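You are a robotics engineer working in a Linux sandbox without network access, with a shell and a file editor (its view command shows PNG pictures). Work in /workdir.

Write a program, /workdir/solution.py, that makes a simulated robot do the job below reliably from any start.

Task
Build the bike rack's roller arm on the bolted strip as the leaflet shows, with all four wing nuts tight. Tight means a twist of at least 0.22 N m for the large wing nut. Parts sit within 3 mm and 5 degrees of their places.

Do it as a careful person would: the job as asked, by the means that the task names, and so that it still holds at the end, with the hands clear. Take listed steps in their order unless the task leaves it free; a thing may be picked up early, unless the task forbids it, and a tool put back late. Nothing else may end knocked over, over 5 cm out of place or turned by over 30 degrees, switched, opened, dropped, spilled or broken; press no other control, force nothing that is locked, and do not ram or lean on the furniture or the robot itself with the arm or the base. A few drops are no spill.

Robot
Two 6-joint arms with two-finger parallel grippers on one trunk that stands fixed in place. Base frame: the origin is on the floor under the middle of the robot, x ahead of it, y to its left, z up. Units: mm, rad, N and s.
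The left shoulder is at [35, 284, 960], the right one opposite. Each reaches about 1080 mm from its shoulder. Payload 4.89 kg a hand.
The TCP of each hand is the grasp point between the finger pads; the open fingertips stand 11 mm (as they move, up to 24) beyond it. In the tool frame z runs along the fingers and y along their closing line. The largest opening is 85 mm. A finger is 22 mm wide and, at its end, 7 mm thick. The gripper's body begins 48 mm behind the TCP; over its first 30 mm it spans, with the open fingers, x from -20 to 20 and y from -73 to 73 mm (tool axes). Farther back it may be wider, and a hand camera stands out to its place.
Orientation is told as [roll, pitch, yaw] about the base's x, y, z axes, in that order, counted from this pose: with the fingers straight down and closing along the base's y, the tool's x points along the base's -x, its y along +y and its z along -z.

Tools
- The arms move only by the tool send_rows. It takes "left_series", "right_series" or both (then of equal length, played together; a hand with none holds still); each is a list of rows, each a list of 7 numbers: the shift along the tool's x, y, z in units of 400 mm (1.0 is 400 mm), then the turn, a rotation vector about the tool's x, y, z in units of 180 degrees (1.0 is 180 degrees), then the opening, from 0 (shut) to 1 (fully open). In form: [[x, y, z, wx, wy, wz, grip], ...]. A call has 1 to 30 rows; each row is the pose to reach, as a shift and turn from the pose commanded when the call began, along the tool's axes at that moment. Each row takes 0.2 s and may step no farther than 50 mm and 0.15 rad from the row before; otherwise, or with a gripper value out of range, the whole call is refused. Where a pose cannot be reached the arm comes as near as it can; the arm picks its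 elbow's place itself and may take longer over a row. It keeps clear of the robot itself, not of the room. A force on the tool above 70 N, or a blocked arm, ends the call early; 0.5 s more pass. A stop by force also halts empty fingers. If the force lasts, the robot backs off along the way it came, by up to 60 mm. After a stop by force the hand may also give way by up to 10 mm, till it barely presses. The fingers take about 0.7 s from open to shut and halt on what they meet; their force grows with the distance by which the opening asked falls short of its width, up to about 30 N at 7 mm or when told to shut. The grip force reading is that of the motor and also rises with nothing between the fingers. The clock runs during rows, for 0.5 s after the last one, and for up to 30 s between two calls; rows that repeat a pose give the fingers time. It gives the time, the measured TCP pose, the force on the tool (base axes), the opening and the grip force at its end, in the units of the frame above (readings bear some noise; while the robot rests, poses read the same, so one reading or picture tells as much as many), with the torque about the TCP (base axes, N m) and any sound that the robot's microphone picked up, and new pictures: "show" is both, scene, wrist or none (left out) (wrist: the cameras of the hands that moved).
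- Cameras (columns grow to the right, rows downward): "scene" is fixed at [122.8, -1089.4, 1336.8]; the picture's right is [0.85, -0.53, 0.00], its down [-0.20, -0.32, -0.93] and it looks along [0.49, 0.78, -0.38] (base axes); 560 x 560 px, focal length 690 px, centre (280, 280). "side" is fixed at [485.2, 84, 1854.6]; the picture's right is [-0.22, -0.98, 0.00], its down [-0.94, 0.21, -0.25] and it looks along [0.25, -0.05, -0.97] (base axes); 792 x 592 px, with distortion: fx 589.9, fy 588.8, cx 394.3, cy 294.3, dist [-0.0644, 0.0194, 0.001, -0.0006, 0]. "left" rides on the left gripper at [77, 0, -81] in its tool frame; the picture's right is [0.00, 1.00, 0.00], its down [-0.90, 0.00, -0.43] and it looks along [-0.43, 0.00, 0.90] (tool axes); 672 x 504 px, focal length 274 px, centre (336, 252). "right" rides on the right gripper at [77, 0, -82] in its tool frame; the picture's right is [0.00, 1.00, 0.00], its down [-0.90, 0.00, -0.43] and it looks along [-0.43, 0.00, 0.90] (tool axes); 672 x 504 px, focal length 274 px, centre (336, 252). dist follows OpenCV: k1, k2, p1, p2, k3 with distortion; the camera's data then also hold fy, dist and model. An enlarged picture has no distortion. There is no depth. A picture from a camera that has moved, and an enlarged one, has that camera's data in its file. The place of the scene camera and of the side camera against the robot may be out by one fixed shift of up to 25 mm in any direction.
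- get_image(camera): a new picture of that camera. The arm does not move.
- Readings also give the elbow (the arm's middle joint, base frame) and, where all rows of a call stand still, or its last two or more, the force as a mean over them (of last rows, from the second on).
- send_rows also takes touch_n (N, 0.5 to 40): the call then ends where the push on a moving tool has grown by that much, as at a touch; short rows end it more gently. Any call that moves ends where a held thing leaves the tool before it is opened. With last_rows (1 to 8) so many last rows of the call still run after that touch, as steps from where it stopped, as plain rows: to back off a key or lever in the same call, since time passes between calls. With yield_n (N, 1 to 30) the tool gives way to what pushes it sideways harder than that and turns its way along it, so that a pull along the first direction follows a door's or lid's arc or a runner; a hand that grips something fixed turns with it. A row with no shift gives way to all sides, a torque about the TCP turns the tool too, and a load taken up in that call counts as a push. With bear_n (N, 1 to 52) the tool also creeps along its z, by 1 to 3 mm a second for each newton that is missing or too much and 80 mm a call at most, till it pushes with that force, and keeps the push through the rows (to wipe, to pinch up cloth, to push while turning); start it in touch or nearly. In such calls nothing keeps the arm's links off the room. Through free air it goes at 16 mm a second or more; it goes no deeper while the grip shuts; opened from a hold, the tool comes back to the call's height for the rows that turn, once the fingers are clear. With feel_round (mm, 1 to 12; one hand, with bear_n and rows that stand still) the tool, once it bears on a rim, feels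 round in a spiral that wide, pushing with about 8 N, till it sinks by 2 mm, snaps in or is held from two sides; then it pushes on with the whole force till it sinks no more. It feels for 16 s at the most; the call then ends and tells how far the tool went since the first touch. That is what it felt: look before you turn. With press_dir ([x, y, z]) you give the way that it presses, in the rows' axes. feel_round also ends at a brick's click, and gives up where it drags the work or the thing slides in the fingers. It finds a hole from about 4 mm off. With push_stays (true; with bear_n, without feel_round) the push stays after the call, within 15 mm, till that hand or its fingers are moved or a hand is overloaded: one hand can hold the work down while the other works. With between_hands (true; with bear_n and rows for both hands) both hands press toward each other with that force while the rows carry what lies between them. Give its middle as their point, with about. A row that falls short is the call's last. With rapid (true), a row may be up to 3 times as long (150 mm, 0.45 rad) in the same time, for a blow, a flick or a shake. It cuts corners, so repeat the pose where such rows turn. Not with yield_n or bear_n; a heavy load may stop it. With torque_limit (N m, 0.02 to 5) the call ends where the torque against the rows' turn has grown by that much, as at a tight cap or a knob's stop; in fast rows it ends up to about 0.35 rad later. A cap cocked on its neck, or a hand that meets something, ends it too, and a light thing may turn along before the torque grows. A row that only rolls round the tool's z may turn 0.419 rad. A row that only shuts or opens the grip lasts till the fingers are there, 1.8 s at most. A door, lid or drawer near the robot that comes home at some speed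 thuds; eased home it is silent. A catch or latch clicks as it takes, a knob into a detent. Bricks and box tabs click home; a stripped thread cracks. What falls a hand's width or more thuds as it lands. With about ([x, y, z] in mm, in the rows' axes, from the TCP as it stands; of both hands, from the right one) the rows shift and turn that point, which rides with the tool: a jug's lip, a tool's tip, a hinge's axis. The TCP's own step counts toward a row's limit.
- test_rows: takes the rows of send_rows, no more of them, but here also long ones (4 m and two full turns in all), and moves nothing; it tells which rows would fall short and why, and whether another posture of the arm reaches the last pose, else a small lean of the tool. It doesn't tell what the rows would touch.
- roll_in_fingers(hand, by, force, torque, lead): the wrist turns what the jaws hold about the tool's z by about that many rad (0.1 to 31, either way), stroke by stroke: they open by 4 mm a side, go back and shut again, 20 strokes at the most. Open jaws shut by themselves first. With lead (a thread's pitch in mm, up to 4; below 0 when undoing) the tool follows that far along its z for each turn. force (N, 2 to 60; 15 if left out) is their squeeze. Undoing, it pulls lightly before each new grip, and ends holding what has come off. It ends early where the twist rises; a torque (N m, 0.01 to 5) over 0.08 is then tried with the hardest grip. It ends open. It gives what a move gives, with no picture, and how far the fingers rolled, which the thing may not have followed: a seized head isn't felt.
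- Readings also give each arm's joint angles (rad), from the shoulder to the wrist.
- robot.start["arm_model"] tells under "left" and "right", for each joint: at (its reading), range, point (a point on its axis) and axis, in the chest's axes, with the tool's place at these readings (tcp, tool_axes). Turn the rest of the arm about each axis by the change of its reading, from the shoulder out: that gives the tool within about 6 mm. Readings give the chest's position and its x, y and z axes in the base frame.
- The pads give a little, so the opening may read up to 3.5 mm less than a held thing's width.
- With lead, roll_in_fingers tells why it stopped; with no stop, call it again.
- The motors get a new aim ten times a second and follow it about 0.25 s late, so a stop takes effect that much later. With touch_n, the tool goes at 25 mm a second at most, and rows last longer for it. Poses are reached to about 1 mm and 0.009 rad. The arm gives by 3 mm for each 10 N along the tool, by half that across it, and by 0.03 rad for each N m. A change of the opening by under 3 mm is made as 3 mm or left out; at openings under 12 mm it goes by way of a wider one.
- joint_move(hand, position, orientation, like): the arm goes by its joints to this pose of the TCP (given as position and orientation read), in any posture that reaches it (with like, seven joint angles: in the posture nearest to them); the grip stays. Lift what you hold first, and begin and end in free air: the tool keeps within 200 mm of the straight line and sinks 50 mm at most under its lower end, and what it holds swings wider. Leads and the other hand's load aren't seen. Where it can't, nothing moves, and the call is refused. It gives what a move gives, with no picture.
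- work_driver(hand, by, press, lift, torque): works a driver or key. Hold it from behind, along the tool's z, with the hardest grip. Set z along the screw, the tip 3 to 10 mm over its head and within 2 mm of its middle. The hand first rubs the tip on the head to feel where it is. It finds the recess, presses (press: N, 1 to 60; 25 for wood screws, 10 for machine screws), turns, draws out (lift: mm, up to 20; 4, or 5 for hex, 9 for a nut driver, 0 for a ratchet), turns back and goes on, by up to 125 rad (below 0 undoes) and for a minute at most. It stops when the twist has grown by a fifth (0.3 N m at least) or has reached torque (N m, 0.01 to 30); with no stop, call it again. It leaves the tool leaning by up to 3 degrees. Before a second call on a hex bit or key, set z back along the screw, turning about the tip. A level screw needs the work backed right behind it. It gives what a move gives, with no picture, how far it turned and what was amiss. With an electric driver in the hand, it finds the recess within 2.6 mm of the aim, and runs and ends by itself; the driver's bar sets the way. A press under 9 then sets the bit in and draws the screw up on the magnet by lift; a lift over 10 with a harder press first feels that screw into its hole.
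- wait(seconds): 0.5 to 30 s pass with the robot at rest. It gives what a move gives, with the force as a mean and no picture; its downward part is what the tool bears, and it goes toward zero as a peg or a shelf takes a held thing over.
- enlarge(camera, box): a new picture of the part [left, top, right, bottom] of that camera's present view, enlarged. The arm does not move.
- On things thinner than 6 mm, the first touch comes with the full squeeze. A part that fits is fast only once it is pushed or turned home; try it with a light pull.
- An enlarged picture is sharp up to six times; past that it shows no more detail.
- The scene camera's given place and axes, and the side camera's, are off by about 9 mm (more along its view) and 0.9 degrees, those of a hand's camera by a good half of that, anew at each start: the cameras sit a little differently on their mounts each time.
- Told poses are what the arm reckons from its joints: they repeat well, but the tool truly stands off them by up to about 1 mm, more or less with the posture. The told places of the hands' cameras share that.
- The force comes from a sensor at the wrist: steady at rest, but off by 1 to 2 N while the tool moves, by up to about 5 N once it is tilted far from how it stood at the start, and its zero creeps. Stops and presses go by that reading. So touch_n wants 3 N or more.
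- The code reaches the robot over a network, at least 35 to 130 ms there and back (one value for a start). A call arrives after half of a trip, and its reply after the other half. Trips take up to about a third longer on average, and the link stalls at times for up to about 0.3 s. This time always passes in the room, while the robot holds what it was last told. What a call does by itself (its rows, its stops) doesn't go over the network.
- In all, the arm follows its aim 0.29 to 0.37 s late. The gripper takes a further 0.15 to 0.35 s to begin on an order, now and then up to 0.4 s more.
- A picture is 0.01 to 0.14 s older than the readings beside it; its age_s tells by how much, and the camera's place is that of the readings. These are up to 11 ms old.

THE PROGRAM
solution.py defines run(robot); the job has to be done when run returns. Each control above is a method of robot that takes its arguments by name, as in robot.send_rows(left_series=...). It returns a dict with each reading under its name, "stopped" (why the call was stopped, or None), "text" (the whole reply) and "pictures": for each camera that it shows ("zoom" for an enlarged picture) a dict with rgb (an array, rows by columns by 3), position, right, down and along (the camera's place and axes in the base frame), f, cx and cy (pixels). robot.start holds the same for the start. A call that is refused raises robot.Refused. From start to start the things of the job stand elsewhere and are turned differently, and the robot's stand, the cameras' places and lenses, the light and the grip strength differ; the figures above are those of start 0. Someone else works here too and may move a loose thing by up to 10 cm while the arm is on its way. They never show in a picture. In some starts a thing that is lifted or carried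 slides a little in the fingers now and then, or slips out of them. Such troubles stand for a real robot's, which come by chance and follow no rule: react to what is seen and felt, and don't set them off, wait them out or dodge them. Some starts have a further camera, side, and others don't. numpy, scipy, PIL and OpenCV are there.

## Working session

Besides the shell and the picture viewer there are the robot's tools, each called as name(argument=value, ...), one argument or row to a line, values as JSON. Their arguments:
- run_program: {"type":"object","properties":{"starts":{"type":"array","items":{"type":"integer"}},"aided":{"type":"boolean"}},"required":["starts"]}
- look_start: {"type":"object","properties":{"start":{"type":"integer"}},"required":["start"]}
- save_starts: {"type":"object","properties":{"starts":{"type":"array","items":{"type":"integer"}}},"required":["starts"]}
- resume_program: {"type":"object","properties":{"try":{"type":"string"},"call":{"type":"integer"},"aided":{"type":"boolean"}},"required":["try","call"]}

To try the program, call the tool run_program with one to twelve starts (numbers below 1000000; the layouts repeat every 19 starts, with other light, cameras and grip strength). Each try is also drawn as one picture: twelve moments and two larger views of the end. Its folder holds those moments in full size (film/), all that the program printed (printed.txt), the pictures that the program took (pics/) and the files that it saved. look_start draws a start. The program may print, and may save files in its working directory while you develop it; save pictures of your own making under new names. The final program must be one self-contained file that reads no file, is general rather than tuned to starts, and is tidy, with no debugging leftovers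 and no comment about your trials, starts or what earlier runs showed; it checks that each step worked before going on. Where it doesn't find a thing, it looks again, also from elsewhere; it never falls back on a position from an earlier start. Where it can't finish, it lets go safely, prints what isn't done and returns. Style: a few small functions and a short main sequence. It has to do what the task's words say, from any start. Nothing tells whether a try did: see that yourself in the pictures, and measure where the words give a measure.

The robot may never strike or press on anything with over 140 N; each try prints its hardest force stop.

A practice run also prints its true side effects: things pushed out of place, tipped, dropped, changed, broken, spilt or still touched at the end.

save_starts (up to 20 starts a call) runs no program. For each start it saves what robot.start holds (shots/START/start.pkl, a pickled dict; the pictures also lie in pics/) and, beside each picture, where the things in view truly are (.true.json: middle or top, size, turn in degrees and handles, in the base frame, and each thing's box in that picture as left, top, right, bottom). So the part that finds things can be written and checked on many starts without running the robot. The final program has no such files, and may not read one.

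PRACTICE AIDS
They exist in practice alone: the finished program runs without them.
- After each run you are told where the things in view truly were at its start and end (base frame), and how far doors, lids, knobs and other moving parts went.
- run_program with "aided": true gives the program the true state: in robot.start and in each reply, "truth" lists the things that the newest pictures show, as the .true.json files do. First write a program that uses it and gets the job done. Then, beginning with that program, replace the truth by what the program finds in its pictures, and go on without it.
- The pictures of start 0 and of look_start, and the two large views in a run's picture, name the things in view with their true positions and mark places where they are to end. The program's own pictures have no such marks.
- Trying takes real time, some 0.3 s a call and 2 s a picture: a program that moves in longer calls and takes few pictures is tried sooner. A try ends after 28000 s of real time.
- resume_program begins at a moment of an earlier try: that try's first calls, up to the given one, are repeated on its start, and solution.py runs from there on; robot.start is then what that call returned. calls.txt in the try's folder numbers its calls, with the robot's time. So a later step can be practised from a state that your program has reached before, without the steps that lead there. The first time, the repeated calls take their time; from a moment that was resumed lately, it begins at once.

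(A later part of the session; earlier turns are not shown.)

```bash
cd /workdir; cat src/8_handle.py
```

```text
# ---------------------------------------------------------------- getting about and looking round

CRUISE, HOVER = 145.0, 68.0  # the least heights of hand and load over the mat: to cross it, to look at a part
VIEWPOINTS = [(-25, 245), (-25, -245), (130, 90), (130, -90), (60, 450), (60, -450), (-170, 150), (-170, -150)]


def lowest(arm, T, opening):
    """The height of the lowest point of hand and load."""
    return apply(T, np.vstack([hand_points(round(opening), round(opening)), arm.carried()]))[:, 2].min()


def raised(arm, T, height, opening):
    return shifted(T, max(0, height - lowest(arm, T, opening)) * Z)


def room_at(arm, relief, T):
    room = arm.headroom(relief, T, FULL_OPENING, arm.width, 8)
    return min(room, relief.headroom(apply(T, arm.carried()), 8)) if arm.load else room


def travel(bench, arm, target, opening=None):
    """Rise, cross over whatever stands in between, and come down at the target."""
    for other in bench.arms:
        if other is not arm and norm((other.T - other.home)[:3, 3]) > 20:
            travel(bench, other, other.home)
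    relief = bench.relief()
    for height in bench.frame[2, 3] + CRUISE + np.arange(0, 200, 25):
        up, over = (arm.drawn_in(raised(arm, T, height, arm.width)) for T in (arm.T, target))
        if min(room_at(arm, relief, T) for T in arm.between(up, over, 42)) > 6:
            break
    if opening is not None:
        arm.move(up)
        arm.asked = opening
    arm.move(up, over, target)


def overlook(bench, arm, spot):
    """A wide view from high over a spot of the mat."""
    x, y, _ = apply(inv(bench.frame), spot)
    above = apply(bench.frame, [min(x, MAT_X[1]), min(y, MAT_Y[1]), 380])
    travel(bench, arm, arm.drawn_in(pose(above, DOWN)))
    return arm.look_wide()


def find_bench(left, right):
    """Find the strip from above, and make the two arms agree on where it is."""
    right.move(right.home)
    for x, y in ((700, 0), (620, 160), (620, -120), (780, 80)):
        left.move(left.drawn_in(pose([x, y, 1110], turn(Y, -8) @ DOWN)))
        rough, match = rough_bench(left.view(left.enlarge((0, 0), left.lens.size)))
        if match < 0.6:
            continue
        views = [overlook(Bench(rough, [left, right]), arm, apply(rough, [*spot, 0]))
                 for arm, spot in zip((left, right), VIEWPOINTS)]
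        (frame, share), (other, other_share) = (exact_bench(view, rough) for view in views)
        if min(share, other_share) > SURE:
            bench, shift = Bench(frame, [left, right]), (frame - other)[:3, 3]
            right.shift, right.T, views[1].T = shift, shifted(right.T, shift), shifted(views[1].T, shift)
            for view in views:
                take_stock(bench, view)
            return bench
    raise Mishap("the bolted strip was not found")


def survey(bench, kind, spots):
    """Look down from over the spots, then from further places for as long as a part of the kind is missing."""
    further = apply(bench.frame, np.c_[VIEWPOINTS, np.zeros(len(VIEWPOINTS))])
    further = sorted(further, key=lambda spot: norm(spot - spots[0])) if spots else further
    for spot in itertools.chain(spots, itertools.takewhile(lambda _: bench.lacks(kind), further)):
        arm = max(bench.arms, key=lambda arm: (spot[1] + 40) * arm.shoulder[1])
        view = overlook(bench, arm, spot)
        take_stock(bench, view)
        if bench.lacks(kind) and (part := search_odd_places(bench, view, kind)):
            bench.note(part)
            take_stock(bench, view)


# ---------------------------------------------------------------- taking and setting down

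def nearest_alike(kind, T, to):
    """Of the moves that leave a part looking the same, the one that brings T nearest to a pose."""
    alike = symmetries(kind)
    return alike[np.einsum("kij,ij->k", (T @ alike)[:, :3, :3], to[:3, :3]).argmax()]


def locate(bench, arm, part, radius, least=SEEN):
    """Look closely at a loose part and bring its pose up to date."""
    view = arm.look(part.points, radius + 6)
    before, (part.T, part.share) = part.T, refit(bench, part, view, radius)
    if part.share < SURE and radius > 10:
        anyhow = identify(bench, view.behind(bench.things(part)), apply(before, part.shape.centre), [part.kind], True)
        if anyhow and anyhow.share > part.share + 0.08:
            part.T = anyhow.T
            part.T, part.share = refit(bench, part, view, 2)
    part.T = part.T @ nearest_alike(part.kind, part.T, before)
    if part.share < least or bench.on_seat(part):
        part.T, part.share = before, min(part.share, least)
        bench.phantoms.append(part.centre)
        raise Mishap(f"the {part.kind} is not where it was")
    if part.share > SURE:
        bench.note(part)


def in_sight(bench, arm, part, T):
    """Whether other parts would leave the camera a view of this one from a pose of the tool."""
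    return arm.lens.behind(bench.things(part), T @ arm.eye).screened(part.points).mean() < 0.3


def lookout(bench, arm, part, hover):
    """The hover pose, or else one nearby from which the part can be seen."""
    relief = bench.relief()
    others = (arm.drawn_in(raised(arm, pose(part.centre) @ spin(Z, a) @ pose(R=DOWN), part.centre[2] + height, 60))
              for height in (HOVER, CRUISE) for a in (0, 45, -45, 90, -90, 135, -135, 180))
    others = (T for T in others if abs(arm.twist(T)) < TWIST_LIMIT and room_at(arm, relief, T) > 6)
    return next((T for T in itertools.chain([hover], others) if in_sight(bench, arm, part, T)), hover)


def reaim(bench, plan, before, within):
    """The tool's pose for a part that was planned at another pose; None if that calls for a new plan."""
    part, was = plan.part, apply(before, plan.part.shape.centre)
    shift, yaw = part.centre - was, rotvec(part.T[:3, :3] @ before[:3, :3].T) * Z
    tool = pose(was + shift * [1, 1, part.kind != "nut"], turn(yaw)) @ pose(-was) @ plan.tool
    lacking = max(0, CLEARANCE - plan.arm.headroom(bench.relief(part), tool, plan.opening, plan.grasp.width, 0))
    near = norm(shift) < within and norm(yaw) < 0.2 and angle_between(part.T, before) < (12 if within > 4 else 25)
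    return shifted(tool, lacking * Z) if near and lacking < 2 and plan.arm.spare_reach(tool) > -3 else None


def squeezed(part, held, grasp):
    """A part's pose in the tool's frame, turned as in the grasp, once the pads have squared and centred it."""
    held = held @ nearest_alike(part.kind, held, inv(grasp.T))
    contact, line = apply(held, grasp.contact), (held @ grasp.T)[:3, 1]
    return pose(contact * [1, 0, 1], swing(line, Y)) @ pose(-contact) @ held


def way_up(tool):
    """The steepest direction along the pads' faces."""
    return unit(Z - tool[2, 1] * tool[:3, 1])


def pick(bench, plan):
    """Take a part as planned. Gives False, with the hand empty, if a closer look calls for a new plan."""
    arm, part, planned = plan.arm, plan.part, plan.part.T
    height = max(bench.frame[2, 3] + HOVER, part.points[:, 2].max() + 15)
    hover = arm.drawn_in(raised(arm, plan.tool, height, plan.opening))
    outlook = lookout(bench, arm, part, hover)
    travel(bench, arm, outlook, plan.opening)
    locate(bench, arm, part, 26)
    tool = reaim(bench, plan, planned, 6)
    if tool is None:
        return False
    if outlook is not hover:
        travel(bench, arm, hover)
    back = way_up(tool)
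    above = arm.drawn_in(raised(arm, shifted(tool, 20 * back), height - 6, plan.opening))
    touched = arm.feel((above, 5), (shifted(tool, 20 * back), 5), (shifted(tool, 4 * back), 5), (tool, 1.5))
    if touched and (arm.T - tool)[2, 3] > 3.5:
        arm.move(shifted(arm.T, 10 * back))
        raise Mishap(f"something is in the way of the {part.kind}")
    floor, planned, plan.tool = arm.T[2, 3] + 1 if touched else -np.inf, part.T, tool
    if in_sight(bench, arm, part, arm.T):
        locate(bench, arm, part, 7, 0.7 * SEEN)
    tool = reaim(bench, plan, planned, 4)
    if tool is None:
        return False
    arm.settle(shifted(tool, max(0, floor - tool[2, 3]) * Z), 0.6 if part.kind == "nut" else 1.2)
    if plan.grasp.lands and not arm.feel((shifted(tool, -4 * Z), 0.7), touch=4) and (tool - arm.T)[2, 3] > 3.3:
        arm.move(tool)
    arm.grasp = plan.grasp
    arm.take(part)
    arm.held = squeezed(part, inv(arm.T) @ part.T, plan.grasp)
    bench.loose.remove(part)
    return True


def check_hold(bench, arm, view):
    """Fit the held part's pose in the hand anew; gives whether it has stayed about as it was."""
    shape, before, axes = arm.load.shape, arm.T @ arm.held, arm.T[:3, :3]
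    twist = 10 * (arm.load.kind == "nut" and arm.grasp.mounts)  # a nut that is held by its boss may turn about it
    T, share = max((fit(shape, before @ spin(Z, a), view, [1.5, 0.4, 0.5, 0.7, 2, 0.7 + twist / 3], axes, 0.3)
                    for a in {0, twist, -twist}), key=lambda entry: entry[1])
    contact = pose(apply(arm.T, [0, 0, fingertip(arm.width) - 6]))
    slid = [shifted(contact @ spin(axes[:, 1], a) @ inv(contact) @ T, -drop * Z)
            for a in range(-24, 25, 8) for drop in (0, 3, 6, 10)]
    other, its_share = best_fit(shape, slid, view, 6, [3, 0.5, 2, 1.5, 8, 2], 4, axes=axes, least=0.3)
    if its_share > max(1.15 * share, SEEN):
        T, share = other, its_share
    if share > 0.7 * SEEN:
        arm.held = inv(arm.T) @ T
    return norm(apply(arm.T @ arm.held, shape.points) - apply(before, shape.points), axis=1).max() < 4


def set_down(bench, arm, goals, short=7):
    """Set the held part down on the mat in one of the goal poses, and see how it lies."""
    part, relief = arm.load, bench.relief()
    for _ in range(2):
        place = best_place(arm, arm.grasp, arm.held, goals, relief, short)
        if place.tool is None:
            raise Mishap(f"there is no room for the {part.kind}")
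        travel(bench, arm, arm.drawn_in(raised(arm, place.tool, bench.frame[2, 3] + HOVER, arm.width)))
        if check_hold(bench, arm, arm.look(apply(arm.T, arm.carried()), 12)):
            break
    hover, goal = arm.T, goals[np.argmin([angle_between(T, place.tool @ arm.held) for T in goals])]
    tool = best_place(arm, arm.grasp, arm.held, goal[None], relief, short).tool
    tool = place.tool if tool is None else tool
    above = arm.drawn_in(raised(arm, tool, bench.frame[2, 3] + HOVER - 6, arm.width))
    arm.feel((above, 5), (shifted(tool, 4 * Z), 5), (shifted(tool, -4 * Z), 1.2), touch=5)
    if (arm.T - tool)[2, 3] > 8:
        bench.clutter.append(prism(ring(25, 12), 0, 60).at(pose(goal[:3, 3])))
        raise Mishap(f"something is in the way of the {part.kind}")
    resting = rests_near(Part(part.kind, arm.T @ arm.held))[0]
    part.T, part.moves = bench.ground().rested(part.shape, resting, resting[:3, 3] + 1e4 * Z), part.moves + 1
    bench.loose.append(part)
    arm.let_go(place.opening)
    clear = shifted(arm.T, 20 * way_up(arm.T))
    arm.move(arm.drawn_in(clear), arm.drawn_in(shifted(clear, (hover - clear)[2, 3] * Z)))
    if in_sight(bench, arm, part, arm.T):
        locate(bench, arm, part, 20)


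def shove(bench, plan):
    """Push a part out into the open with shut fingers, and see where it has got to."""
    arm, part = plan.arm, plan.part
    travel(bench, arm, arm.drawn_in(raised(arm, plan.tool, part.points[:, 2].max() + HOVER, 0)), plan.opening)
    arm.feel((shifted(plan.tool, 6 * Z), 5), (shifted(plan.tool, -3 * Z), 1), touch=4)
    rise = max((arm.T - plan.tool)[2, 3] + 0.6, -0.8) * Z
    if rise[2] > 4 or arm.feel((shifted(plan.tool, rise), 2), (shifted(plan.goals, rise), 5), touch=7):
        raise Mishap(f"the {part.kind} could not be pushed far")
    survey(bench, part.kind, [arm.T[:3, 3]])


def put_aside(bench, arm):
    """Set the held part down where it lay at first, or else at any free place."""
    part, relief = Part(arm.load.kind, arm.T @ arm.held), bench.relief()
    choices = [goals for attitudes_there in resting_turns(part.kind) + [turns(24) @ pose(R=part.T[:3, :3])]
               for goals, _ in resting_goals(bench, part, part.centre, attitudes_there)]
    for short, goals in itertools.product((7, 25), choices):
        if best_place(arm, arm.grasp, arm.held, goals, relief, short).tool is not None:
            return set_down(bench, arm, goals, short)
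    raise Mishap(f"there is no room for the {part.kind}")


# ---------------------------------------------------------------- putting parts on the bolts

NUDGES = [(0, 0)] + [r * np.array(d) for r in (0.9, 1.8) for d in ((1, 0), (-1, 0), (0, 1), (0, -1))] + [(0, 0)]


def bolts_of(seat):
    return dict(fork=INNER, cover=BOLT_Y).get(seat.kind, (seat.T[1, 3],))


def standoff(bench, arm, seat, entry, relief, rank):
    """A pose near the entry from which the camera sees both the held part and the tips of its bolts."""
    tips = apply(bench.strip, [(*p, z) for y in bolts_of(seat) for p in ring(5.5, 8, (0, y)) for z in (BOLT_TOP, BOLT_TOP - 9)])

    def cost(T):
        hidden = arm.sight(T).behind(arm.load.shape.at(T @ arm.held)).screened(tips).mean()
        unfit = arm.spare_reach(T) < 0 or room_at(arm, relief, T) < 2
        return norm((T - entry)[:2, 3]) + 200 * hidden + 300 * unfit

    shifts = [np.zeros(2)] + [p for radius in (10, 20, 30, 42, 56) for p in ring(radius, 12)]
    return arm.drawn_in(sorted((shifted(entry, [*p, 18]) for p in shifts), key=cost)[2 * rank])


def find_bolts(bench, arm, seat, view):
    """Fit the strip, which is loose in its cleats, to the tips of the seat's bolts."""
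    ys, T, slack = bolts_of(seat), bench.strip, 3.0
    view = view.behind(arm.load.shape.at(arm.T @ arm.held))
    if seat.kind in ("washer", "nut"):  # the bare bolt mirrors the cover, so that its edges are faint
        T, slack = best_fit(bolt_in_cover(ys[0], seat.kind == "nut"), [T], view, 7, [3, 3, 0.3, 0, 0, 0.5], least=0.3)[0], 0.5
    T, share = best_fit(bolt_tips(ys), [T], view.behind(bench.things()), 2.4 * slack,
                        [slack, slack, 0.3, 0, 0, 1.5 * (len(ys) > 1)], least=0.3)
    if share > SEEN:
        bench.strip = T
    return share > SEEN


def align(bench, arm, seat):
    """Bring the held part just over its bolts. Gives the plan to mount it, and the tool's pose as it enters."""
    for attempt in range(4):
        relief = bench.relief()
        plan = best_mount(bench, arm, arm.grasp, arm.held, seat, relief)
        if plan.tool is None:
            break
        goal, middle = inv(bench.strip) @ plan.tool @ arm.held, arm.load.shape.centre
        depth = BOLT_TOP + middle[2] - apply(goal, middle)[2]
        outlook = standoff(bench, arm, seat, shifted(plan.tool, depth * Z), relief, attempt)
        if min(room_at(arm, relief, T) for T in arm.between(arm.T, outlook, 10)) > 2 and angle_between(arm.T, outlook) < 10:
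            arm.move(outlook)
        else:
            travel(bench, arm, outlook)
        tips = apply(bench.strip, [(0, y, z) for y in bolts_of(seat) for z in (BOLT_TOP, BOLT_TOP - 20)])
        view = arm.look(np.vstack([apply(arm.T, arm.carried()), tips]), 12)
        if check_hold(bench, arm, view) & find_bolts(bench, arm, seat, view):
            plan.tool = bench.strip @ goal @ inv(arm.held)
            entry = shifted(plan.tool, depth * Z)
            arm.move(shifted(entry, 10 * Z), shifted(entry, 3 * Z))
            arm.settle(shifted(entry, 3 * Z), 0.4)
            return plan, entry
    raise Mishap(f"the {seat.kind} could not be lined up with its bolt")


def lower(arm, target):
    """Lower the held part to the target, nudging it sideways wherever it catches. Gives whether it got there."""
    for nudge in NUDGES:
        height = (arm.T - target)[2, 3]
        legs = ((height + 1, 2), (max(height - 7, 2), 1.5), (2, 3.5), (-1, 1.5))
        arm.feel(*((shifted(target, [*nudge, z]), step) for z, step in legs))
        if (arm.T - target)[2, 3] < 3:
            return True
    return False


def jiggle(arm):
    """Nudge a part to either side with the fingers ajar, so that no end of it stays on the shoulder of a bolt."""
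    arm.let_go(arm.grasp.width + 4)
    arm.follow([arm.T @ pose(y * Y) for y in (2, 3.5, 3.5, 0, -2, -3.5, -3.5, 0)], touch_n=15)


def seen_on_bolt(bench, arm, seat, gaps):
    """Look for a part at these heights over its seat. Gives how high it is on its bolts, or None."""
    poses = [shifted(bench.strip @ seat.T, gap * Z) for gap in gaps]
    view = arm.look(np.vstack(apply(np.array(poses), seat.shape.points)), 10).behind(bench.things() + bench.bolts())
    yaws = dict(spacer=(0, 15, 30)).get(seat.kind, (0,))
    slack = [1, 1, 0.7, 0.5, 0.5, 8 if len(yaws) > 1 else 0.5]
    T, share = max((best_fit(seat.shape, [T @ spin(Z, a) for a in yaws], view, 3, slack, least=0.25) for T in poses),
                   key=lambda entry: entry[1])
    holes = apply(inv(bench.strip) @ T, [(0, y - seat.T[1, 3], 0) for y in bolts_of(seat)])
    return holes[:, 2].max() - seat.T[2, 3] if share > 0.8 * SEEN else None


def gap_to_seat(bench, arm, seat):
    """How far over its seat the part that was let go has come to rest."""
    for rise in (0, 25, 25):
        if rise:
            arm.feel((arm.drawn_in(shifted(arm.T, rise * Z)), 5), touch=15)
        for gaps in ([0], np.arange(4, BOLT_TOP - seat.T[2, 3], 2)):
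            if (gap := seen_on_bolt(bench, arm, seat, gaps)) is not None:
                return gap
    raise Mishap(f"the {seat.kind} is not on its bolt")


def mount(bench, arm, seat):
    """Thread the held part on its bolts, lower it as far as the hand can go, and let it sink to its seat."""
    part, (plan, entry) = arm.load, align(bench, arm, seat)
    for _ in range(4):
        with suppress(Slip):
            if not lower(arm, plan.tool) and (entry - arm.T)[2, 3] < 7:
                arm.feel((shifted(entry, 15 * Z), 4), touch=15)
                plan, entry = align(bench, arm, seat)
                continue
        if seat.kind == "cover":
            jiggle(arm)
        arm.let_go(plan.opening)
        gap = gap_to_seat(bench, arm, seat)
        if gap < 3:
            return
        arm.feel((shifted(entry, (seat.T[2, 3] + gap - BOLT_TOP) * Z), 3))
        arm.take(part)
    raise Mishap(f"the {seat.kind} does not go down its bolt")
```

```bash
cd /workdir; cat src/8_nuts.py src/9_main.py; cat dev/dbg.py dev/mk.sh dev/x5.py dev/x6.py dev/ed.py
```

```text
# ---------------------------------------------------------------- the wing nuts

TIGHT = 0.7             # N m at the wrist: enough for the thread's friction, and for the stack to settle
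TURNING_OPENING = 48.0  # lets the wings pass


def roll(arm, degrees, step, **options):
    """Turn about the tool's axis, or about the held nut's, and follow the thread."""
    angles = np.linspace(0, degrees, int(np.ceil(abs(degrees) / step)) + 1)[1:]
    centre = arm.held[:3, 3] if arm.load else np.zeros(3)
    return arm.send([[*(centre - turn(Z, a) @ centre + PITCH * a / 360 * Z), 0, 0, np.radians(a), arm.asked]
                     for a in angles], **options)


def stroke_left(arm):
    return arm.twist(arm.T) + TWIST_LIMIT - 10


def start_thread(bench, arm, seat):
    """Set the held nut on its bolt and turn it till the thread draws it down."""
    for _ in range(3):
        entry = align(bench, arm, seat)[1]
        if tilt_of(arm.held) > 3.5:
            raise Mishap("the nut sits askew in the fingers")
        arm.feel((shifted(entry, -5 * Z), 1.2), touch=5)
        top, stroke = arm.T[2, 3], stroke_left(arm)
        if entry[2, 3] - top > 0.8:
            roll(arm, stroke, 21, bear_n=5)
            if top - arm.T[2, 3] > 0.5:
                return
            roll(arm, -stroke, 21, bear_n=2)
        arm.feel((shifted(arm.T, 15 * Z), 3), touch=15)
    raise Mishap("the nut does not take the thread")


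def regrip(arm):
    """Take the nut on the bolt, first going back by half a turn if the wrist is at its end."""
    if stroke_left(arm) < 10:
        arm.asked, back = 0.0, [[0, 0, 0, 0, 0, -angle] for angle in np.linspace(0, np.pi, 9)]
        arm.send([[*row, TURNING_OPENING] for row in back] + [[*back[-1], arm.asked]])
    elif arm.asked:
        arm.grip(0)
    if not 13.5 < arm.width < 24:
        arm.grip(TURNING_OPENING)
        raise Mishap("the nut is not on its bolt")


def tighten(arm, zero):
    """Turn the nut by small steps. Gives whether it got tight."""
    for _ in range(40):
        regrip(arm)
        roll(arm, np.clip(20 * (TIGHT - arm.moment[2] + zero), 3, 8), 4)
        if arm.moment[2] - zero > TIGHT:
            return True
    return False


def run_down(arm):
    """Turn a started nut stroke by stroke till it meets its washer, and tighten it."""
    zero = arm.moment[2]
    for _ in range(22):
        regrip(arm)
        if roll(arm, stroke_left(arm), 22.5, torque_limit=0.1) and tighten(arm, zero):
            break
    arm.grip(TURNING_OPENING)


def screw_on(bench, arm, seat):
    start_thread(bench, arm, seat)
    foot = apply(bench.strip, [0, seat.T[1, 3], BOLT_TOP - NUT_ENTRY - 1.5 * PITCH])
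    upright = pose(foot, levelled(arm.T @ arm.held)[:3, :3])
    arm.let_go(TURNING_OPENING)
    arm.settle(upright @ arm.grasp.T, 0.5)
    run_down(arm)
    bench.screwed.append((arm, arm.T))


def try_nut(bench, arm, tool):
    """Go back to a nut that was screwed on and take up any slack. Gives whether it is tight."""
    for _ in range(2):
        with suppress(Mishap):
            travel(bench, arm, shifted(tool, 30 * Z), TURNING_OPENING)
            arm.feel((tool, 4))
            tight = tighten(arm, arm.moment[2])
            arm.grip(TURNING_OPENING)
            if tight:
                return True
    return False


# ---------------------------------------------------------------- the job

def empty_hands(bench):
    for arm, _ in itertools.product(bench.arms, range(3)):
        with suppress(Mishap):
            if arm.load:
                put_aside(bench, arm)


def carry_out(bench, plan, seat):
    """Make one planned move. Gives whether it filled the seat."""
    if plan.grasp is None:
        shove(bench, plan)
        return False
    if not pick(bench, plan):
        return False
    if plan.goals is not None:
        set_down(bench, plan.arm, plan.goals)
        return False
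    (screw_on if seat.kind == "nut" else mount)(bench, plan.arm, seat)
    return True


def fell_into_place(bench, seat):
    """Whether a part that slipped has come to rest on the seat; it then counts as loose no longer."""
    for part in bench.loose:
        if part.kind == seat.kind and norm(part.centre - apply(bench.strip, seat.centre)) < 2.5 and tilt_of(part.T) < 4:
            bench.loose.remove(part)
            return True
    return False


def fill(bench, seat):
    """Put a part on a seat, first clearing away what it would shut in. After a mishap, look round and go on."""
    troubles = 0
    for _ in range(30):
        if fell_into_place(bench, seat):
            return
        plan = plan_clearing(bench)
        plan = plan if plan.part else plan_for(bench, seat)
        try:
            if not plan.part:
                raise Mishap(f"no {seat.kind} can be taken")
            if carry_out(bench, plan, seat):
                return
        except Mishap as trouble:
            print(f"Trying again: {trouble}.")
            troubles += 1 if plan.part else 3
            if plan.part:
                plan.part.misses.append(plan.tool)
            empty_hands(bench)
            if troubles > 9 or any(arm.load for arm in bench.arms):
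                break
            suspects = [plan.part] if plan.part else [part for part in bench.loose if part.kind == seat.kind]
            with suppress(Mishap):
                survey(bench, (plan.part or seat).kind, [part.centre for part in suspects])
    raise Mishap(f"no {seat.kind} could be put on")


def clear_hands(bench):
    empty_hands(bench)
    for arm in sorted(bench.arms, key=lambda arm: -norm((arm.T - arm.home)[:3, 3])):
        with suppress(Mishap):
            travel(bench, arm, arm.home)


def run(robot):
    try:
        bench = find_bench(Arm(robot, "left"), Arm(robot, "right"))
    except Mishap as trouble:
        print(f"Nothing is built: {trouble}.")
        return
    try:
        for seat in SEATS:
            fill(bench, seat)
            bench.mounted.append(seat)
        slack = sum(not try_nut(bench, arm, tool) for arm, tool in bench.screwed)
        print(f"Not done: {slack} wing nuts are not tight." if slack else "The roller arm is built and its wing nuts are tight.")
    except Mishap as trouble:
        missing = ", ".join(seat.kind for seat in SEATS[len(bench.mounted):])
        print(f"Not done: {trouble}. Still to do: {missing or 'checking the wing nuts'}.")
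    clear_hands(bench)


# ================= development logging (not part of the final program)
import pickle, time, traceback, os
np.set_printoptions(precision=1, suppress=True, linewidth=250)
class Spy:
    def __init__(s, robot, n=0):
        s._r, s.n, s.clock, s.start, s.Refused, s.last = robot, n, 0, robot.start, robot.Refused, robot.start
    def __getattr__(s, name):
        f = getattr(s._r, name)
        def call(**kw):
            try: r = f(**kw)
            except Exception as e:
                log('REFUSED', name, str(e)[:300]); raise
            if s.clock > CAP: raise KeyboardInterrupt('time cap')
            s.n += 1; s.clock = r.get('clock', s.clock); s.last = r
            t = r.get('text', '')
            for line in t.split('\n'):
                if 'sound' in line.lower() or 'heard' in line.lower() or 'thud' in line or 'crack' in line: log('SOUND', line[:200])
            return r
        return call
SPY = None; BENCH = None; CAP = 2600
def log(*a):
    with open('log.txt', 'a') as f: f.write(f'{SPY.n:4d} {SPY.clock:6.1f} ' + ' '.join(f'{x:.2f}' if isinstance(x, (float, np.floating)) else str(x) for x in a) + '\n')
def state(b):
    return dict(call=SPY.n, frame=b.frame, strip=b.strip, loose=[(p.kind, p.T, p.share, p.moves, p.misses) for p in b.loose], mounted=len(b.mounted), phantoms=b.phantoms, screwed=[(a.side, T) for a, T in b.screwed],
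                clutter=[(c.corners, c.normals) for c in b.clutter],
                arms=[{k: v for k, v in vars(a).items() if k not in ('robot', 'lens', 'load', 'grasp')} |
                      dict(_lens=(a.lens.f, a.lens.centre, a.lens.size), _load=a.load and a.load.kind,
                           _grasp=a.grasp and (a.grasp.T, a.grasp.contact, a.grasp.width)) for a in b.arms])
def restore(st, robot):
    arms = []
    for d in st['arms']:
        a = Arm.__new__(Arm); vars(a).update(d); a.robot = robot; f, c, size = d['_lens']
        a.lens = View(dict(rgb=np.zeros((size[1], size[0], 3), np.uint8), f=f, cx=c[0] + .5, cy=c[1] + .5), a.told_eye)
        a.load = d['_load'] and Part(d['_load'], np.eye(4)); a.grasp = d['_grasp'] and Grasp(*d['_grasp']); arms.append(a)
    b = Bench(st['frame'], arms); b.strip = st['strip']; b.loose = [Part(*p[:4], p[4] or []) for p in st['loose']]; b.screwed = [(arms[s == 'right'], T) for s, T in st.get('screwed', [])]; b.mounted = SEATS[:st['mounted']]; b.phantoms = list(st.get('phantoms', []))
    b.clutter = [Solid(*c) for c in st['clutter']]
    return b
def dump(tag, b, **more):
    with open('states.pkl', 'ab') as f: pickle.dump(dict(state(b), tag=tag, **more), f)
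def wrap(name):
    def deco(w):
        f = globals()[name]; globals()[name] = lambda *a, **k: w(f, *a, **k)
    return deco
def wrapm(name):
    def deco(w):
        f = getattr(Arm, name); setattr(Arm, name, lambda *a, **k: w(f, *a, **k))
    return deco
def dpose(A, B, c):
    return f'd{apply(B, c) - apply(A, c)} a{np.degrees(rotvec(B[:3, :3] @ A[:3, :3].T))}'
LAST = {}
@wrapm('view')
def _(f, arm, picture):
    v = f(arm, picture); LAST['view'] = v; return v
@wrap('best_fit')
def _(f, *a, **k):
    r = f(*a, **k); LAST['fit'] = r; return r
@wrap('fit')
def _(f, *a, **k):
    r = f(*a, **k); LAST.setdefault('fits', []).append(r); return r
@wrapm('send')
def _(f, arm, rows, **k):
    r = f(arm, rows, **k)
    if r and 'touch_n' not in k and 'torque_limit' not in k: log('STOP', r[:200], arm.force)
    return r
@wrapm('feel')
def _(f, arm, *legs, **k):
    r = f(arm, *legs, **k); log('   feel', 'touch' if r else 'free', 'left', (arm.T - legs[-1][0])[:3, 3], 'F', arm.force, '' if not r or 'as much as was asked' in r else r[:150]); return r
@wrapm('settle')
def _(f, arm, T, within):
    n = SPY.n; f(arm, T, within); log('   settle', SPY.n - n, (arm.T - T)[:3, 3], angle_between(arm.T, T))
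@wrap('take_stock')
def _(f, b, view):
    dump('stock', b, view=view.T); t = time.process_time(); f(b, view)
    log('stock %.1fs' % (time.process_time() - t), 'lacks', [k for k in SHAPE if b.lacks(k)], 'clutter', len(b.clutter), ' '.join(f'{p.kind[:2]}{p.share:.2f}' + (f'/{tilt_of(p.T):.0f}' if 3 < tilt_of(p.T) < 87 else '') for p in b.loose))
@wrap('search_odd_places')
def _(f, b, view, kind):
    dump('odd', b, view=view.T); t = time.process_time(); p = f(b, view, kind)
    log('odd %.1fs' % (time.process_time() - t), kind, *['%.2f %s t%.0f' % (p.share, apply(inv(b.frame), p.centre).round(), tilt_of(p.T))] if p else []); return p
@wrap('locate')
def _(f, b, arm, part, radius, *a):
    T = part.T
    try: f(b, arm, part, radius, *a)
    finally:
        log('  locate', part.kind, radius, part.share, dpose(T, part.T, part.shape.centre), 'at', apply(inv(b.frame), part.centre), 'r%.0f e%.0f' % tuple(np.degrees(np.arcsin(part.T[2, 1:3].clip(-1, 1)))))
        dump('locate', b, view=LAST['view'].T, index=b.loose.index(part), before=T, radius=radius, side=arm.side)
@wrap('check_hold')
def _(f, b, arm, view):
    H = arm.held; LAST['fits'] = []; r = f(b, arm, view)
    log('  hold', r, 'tight', LAST['fits'][0][1], 'broad', LAST['fit'][1], dpose(H, arm.held, arm.load.shape.centre), 'w', arm.width)
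    dump('hold', b, view=view.T, before=H, side=arm.side); return r
@wrap('find_bolts')
def _(f, b, arm, seat, view):
    S = b.strip; r = f(b, arm, seat, view)
    log('  bolts', LAST['fit'][1], dpose(S, b.strip, [0, seat.T[1, 3], BOLT_TOP]), 'total', dpose(b.frame, b.strip, [0, seat.T[1, 3], BOLT_TOP]))
    dump('bolts', b, view=view.T, before=S, side=arm.side); return r
@wrap('seen_on_bolt')
def _(f, b, arm, seat, gaps):
    r = f(b, arm, seat, gaps); T, s = LAST['fit']
    log('  seated', 'None' if r is None else '%.1f' % r, s, dpose(b.strip @ seat.T, T, seat.shape.centre)); dump('seated', b, view=LAST['view'].T, found=T, side=arm.side); return r
@wrap('pick')
def _(f, b, plan):
    k = plan.part.kind
    log('pick', k, plan.arm.side, 'cost %.0f tilt %.0f twist %.0f open %.0f' % (plan.cost, tilt_of(plan.tool), plan.arm.twist(plan.tool), plan.opening), 'grasp', grasps(k).index(plan.grasp) if plan.grasp in grasps(k) else 'pinch%.0f%s' % (plan.grasp.width, 'L' * int(plan.grasp.lands)), 'relay' if plan.goals is not None else '')
    r = f(b, plan); log('  picked', r, 'w', plan.arm.width, 'of', plan.grasp.width); return r
@wrapm('grip')
def _(f, arm, opening):
    f(arm, opening)
    if opening == 0: log('   shut', arm.width, 'F', arm.force)
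@wrap('shove')
def _(f, b, plan):
    log('PRINT SHOVE', plan.part.kind, apply(inv(b.frame), plan.part.centre).round(), (plan.goals - plan.tool)[:2, 3].round(), plan.arm.side, 'tilt %.0f' % tilt_of(plan.tool)); f(b, plan)
@wrap('fell_into_place')
def _(f, b, seat):
    r = f(b, seat)
    if r: log('PRINT FELL INTO PLACE')
    return r
@wrap('set_down')
def _(f, b, arm, *a):
    log('set_down'); f(b, arm, *a)
@wrap('fill')
def _(f, b, seat):
    global BENCH; BENCH = b
    log('=== seat', SEATS.index(seat), seat.kind, seat.T[1:3, 3], 'cpu %.0f' % time.process_time(), time.strftime('%H:%M:%S')); dump('fill', b); f(b, seat)
_print = print
def print(*a):
    log('PRINT', *a); _print(*a)
_run = run
def run(robot):
    global SPY; SPY = Spy(robot); log('cwd', os.getcwd(), time.strftime('%H:%M:%S'))
    try: _run(SPY)
    except (Exception, KeyboardInterrupt):
        log(traceback.format_exc()); _print('CRASH')
    log('END')
def states(folder):
    out = []
    with open(folder + '/states.pkl', 'rb') as f:
        while True:
            try: out.append(pickle.load(f))
            except EOFError: return out
@wrap('roll')
def _(f, arm, degrees, step, **k):
    r = f(arm, degrees, step, **k); log('   roll %.0f' % degrees, 'STOPPED' if r else '-', 'tw %.1f' % arm.twist(arm.T), apply(inv(BENCH.strip), arm.T[:3, 3]), 'F', arm.force, 'M', arm.moment[2], 'w', arm.width); return r
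@wrap('tighten')
def _(f, arm, zero):
    t, n = arm.twist(arm.T), SPY.n; r = f(arm, zero); log('  tighten', r, 'by %.1f' % (t - arm.twist(arm.T)), 'calls', SPY.n - n, 'M', arm.moment[2], 'zero', zero); return r
@wrap('try_nut')
def _(f, b, arm, tool):
    log('=== seat 20 try', apply(inv(b.strip), tool[:3, 3])); dump('try', b); return f(b, arm, tool)
@wrap('start_thread')
def _(f, b, arm, seat):
    try: f(b, arm, seat)
    finally: log('  started', 'held', arm.held[:3, 3], 'tilt', tilt_of(arm.held))
#!/bin/bash
# mk.sh [extra files...] : build solution.py from src + extras
cd /workdir; cat src/[0-9]*.py "$@" > solution.py; python3 -c "import ast;ast.parse(open('solution.py').read())"


# ================= drop test (dev): tries whose folder/slot says so drop each part once while carrying
import re
def _mode():
    m = re.search(r'start(\d+)', os.getcwd())
    if m: return int(m.group(1)) >= 5000, int(m.group(1))
    for k in range(99):
        try: os.mkdir('/workdir/tmp/slots/%d' % k); return k % 2 == 1, k
        except FileExistsError: pass
DROPPING, _seed = _mode(); RNG = np.random.default_rng(_seed); ARMED = [False]
if DROPPING:
    CAP = 2500
    @wrap('fill')
    def _(f, b, seat):
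        ARMED[0] = RNG.random() < dict(fork=0.6, cover=0.6, flange=0.4, roller=0.6, spacer=0.5, washer=0.7, nut=0.5)[seat.kind] and RNG.uniform(3, 60 if seat.kind == 'nut' else 36)
        try: f(b, seat)
        except Mishap as e:
            log('PRINT FAILED', e); raise
    @wrapm('send')
    def _(f, arm, rows, **k):
        if ARMED[0] and arm.load and not k and len(rows) >= 3:
            if ARMED[0] >= len(rows) - 1: ARMED[0] = max(ARMED[0] - len(rows), 1)
            else:
                rows = np.array(rows, float); n = int(ARMED[0]); ARMED[0] = False
                rows[n:, 6] = min(85, arm.grasp.width + 10); lost, arm.load = arm.load, None
                f(arm, rows[:n + 4]); lost.T = arm.T @ arm.held
                log('PRINT DROP', lost.kind, apply(inv(BENCH.frame), lost.centre).round()); raise Slip('dropped')
        return f(arm, rows, **k)
    def run_down(arm):
        for _ in range(2): regrip(arm); roll(arm, stroke_left(arm), 22.5)
        arm.grip(TURNING_OPENING)
    def try_nut(*a): return True


# ================= board drop test (dev): starts >= 6000 drop the fork and the cover up to three times each
import re
_seed = int(re.search(r'start(\d+)', os.getcwd()).group(1)); RNG = np.random.default_rng(_seed); ARMED = [False]; LEFT = [0]
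if _seed >= 6000:
    CAP = 1700
    @wrap('fill')
    def _(f, b, seat):
        if seat.kind == 'washer': raise KeyboardInterrupt('boards done')
        LEFT[0] = 3 * (seat.kind in BOARDS)
        try: f(b, seat)
        except Mishap as e:
            log('PRINT FAILED', e); raise
    @wrap('pick')
    def _(f, b, plan):
        r = f(b, plan); ARMED[0] = False
        if r and LEFT[0] and plan.goals is None and plan.part.kind in BOARDS:
            LEFT[0] -= 1; ARMED[0] = RNG.uniform(3, 20)
        return r
    @wrapm('send')
    def _(f, arm, rows, **k):
        if ARMED[0] and arm.load and not k and len(rows) >= 3:
            if ARMED[0] >= len(rows) - 1: ARMED[0] = max(ARMED[0] - len(rows), 1)
            else:
                rows = np.array(rows, float); n = int(ARMED[0]); ARMED[0] = False
                rows[n:, 6] = min(85, arm.grasp.width + 10); lost, arm.load = arm.load, None
                f(arm, rows[:n + 4]); lost.T = arm.T @ arm.held
                log('PRINT DROP', lost.kind, apply(inv(BENCH.frame), lost.centre).round()); raise Slip('dropped')
        return f(arm, rows, **k)
def sub(f,a,b):
    s=open(f).read(); assert s.count(a)==1,(f,a,s.count(a)); open(f,'w').write(s.replace(a,b))
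def between(f,a,b,new):
    s=open(f).read(); i=s.index(a); j=s.index(b,i) if b else len(s); open(f,'w').write(s[:i]+new+s[j:])
```

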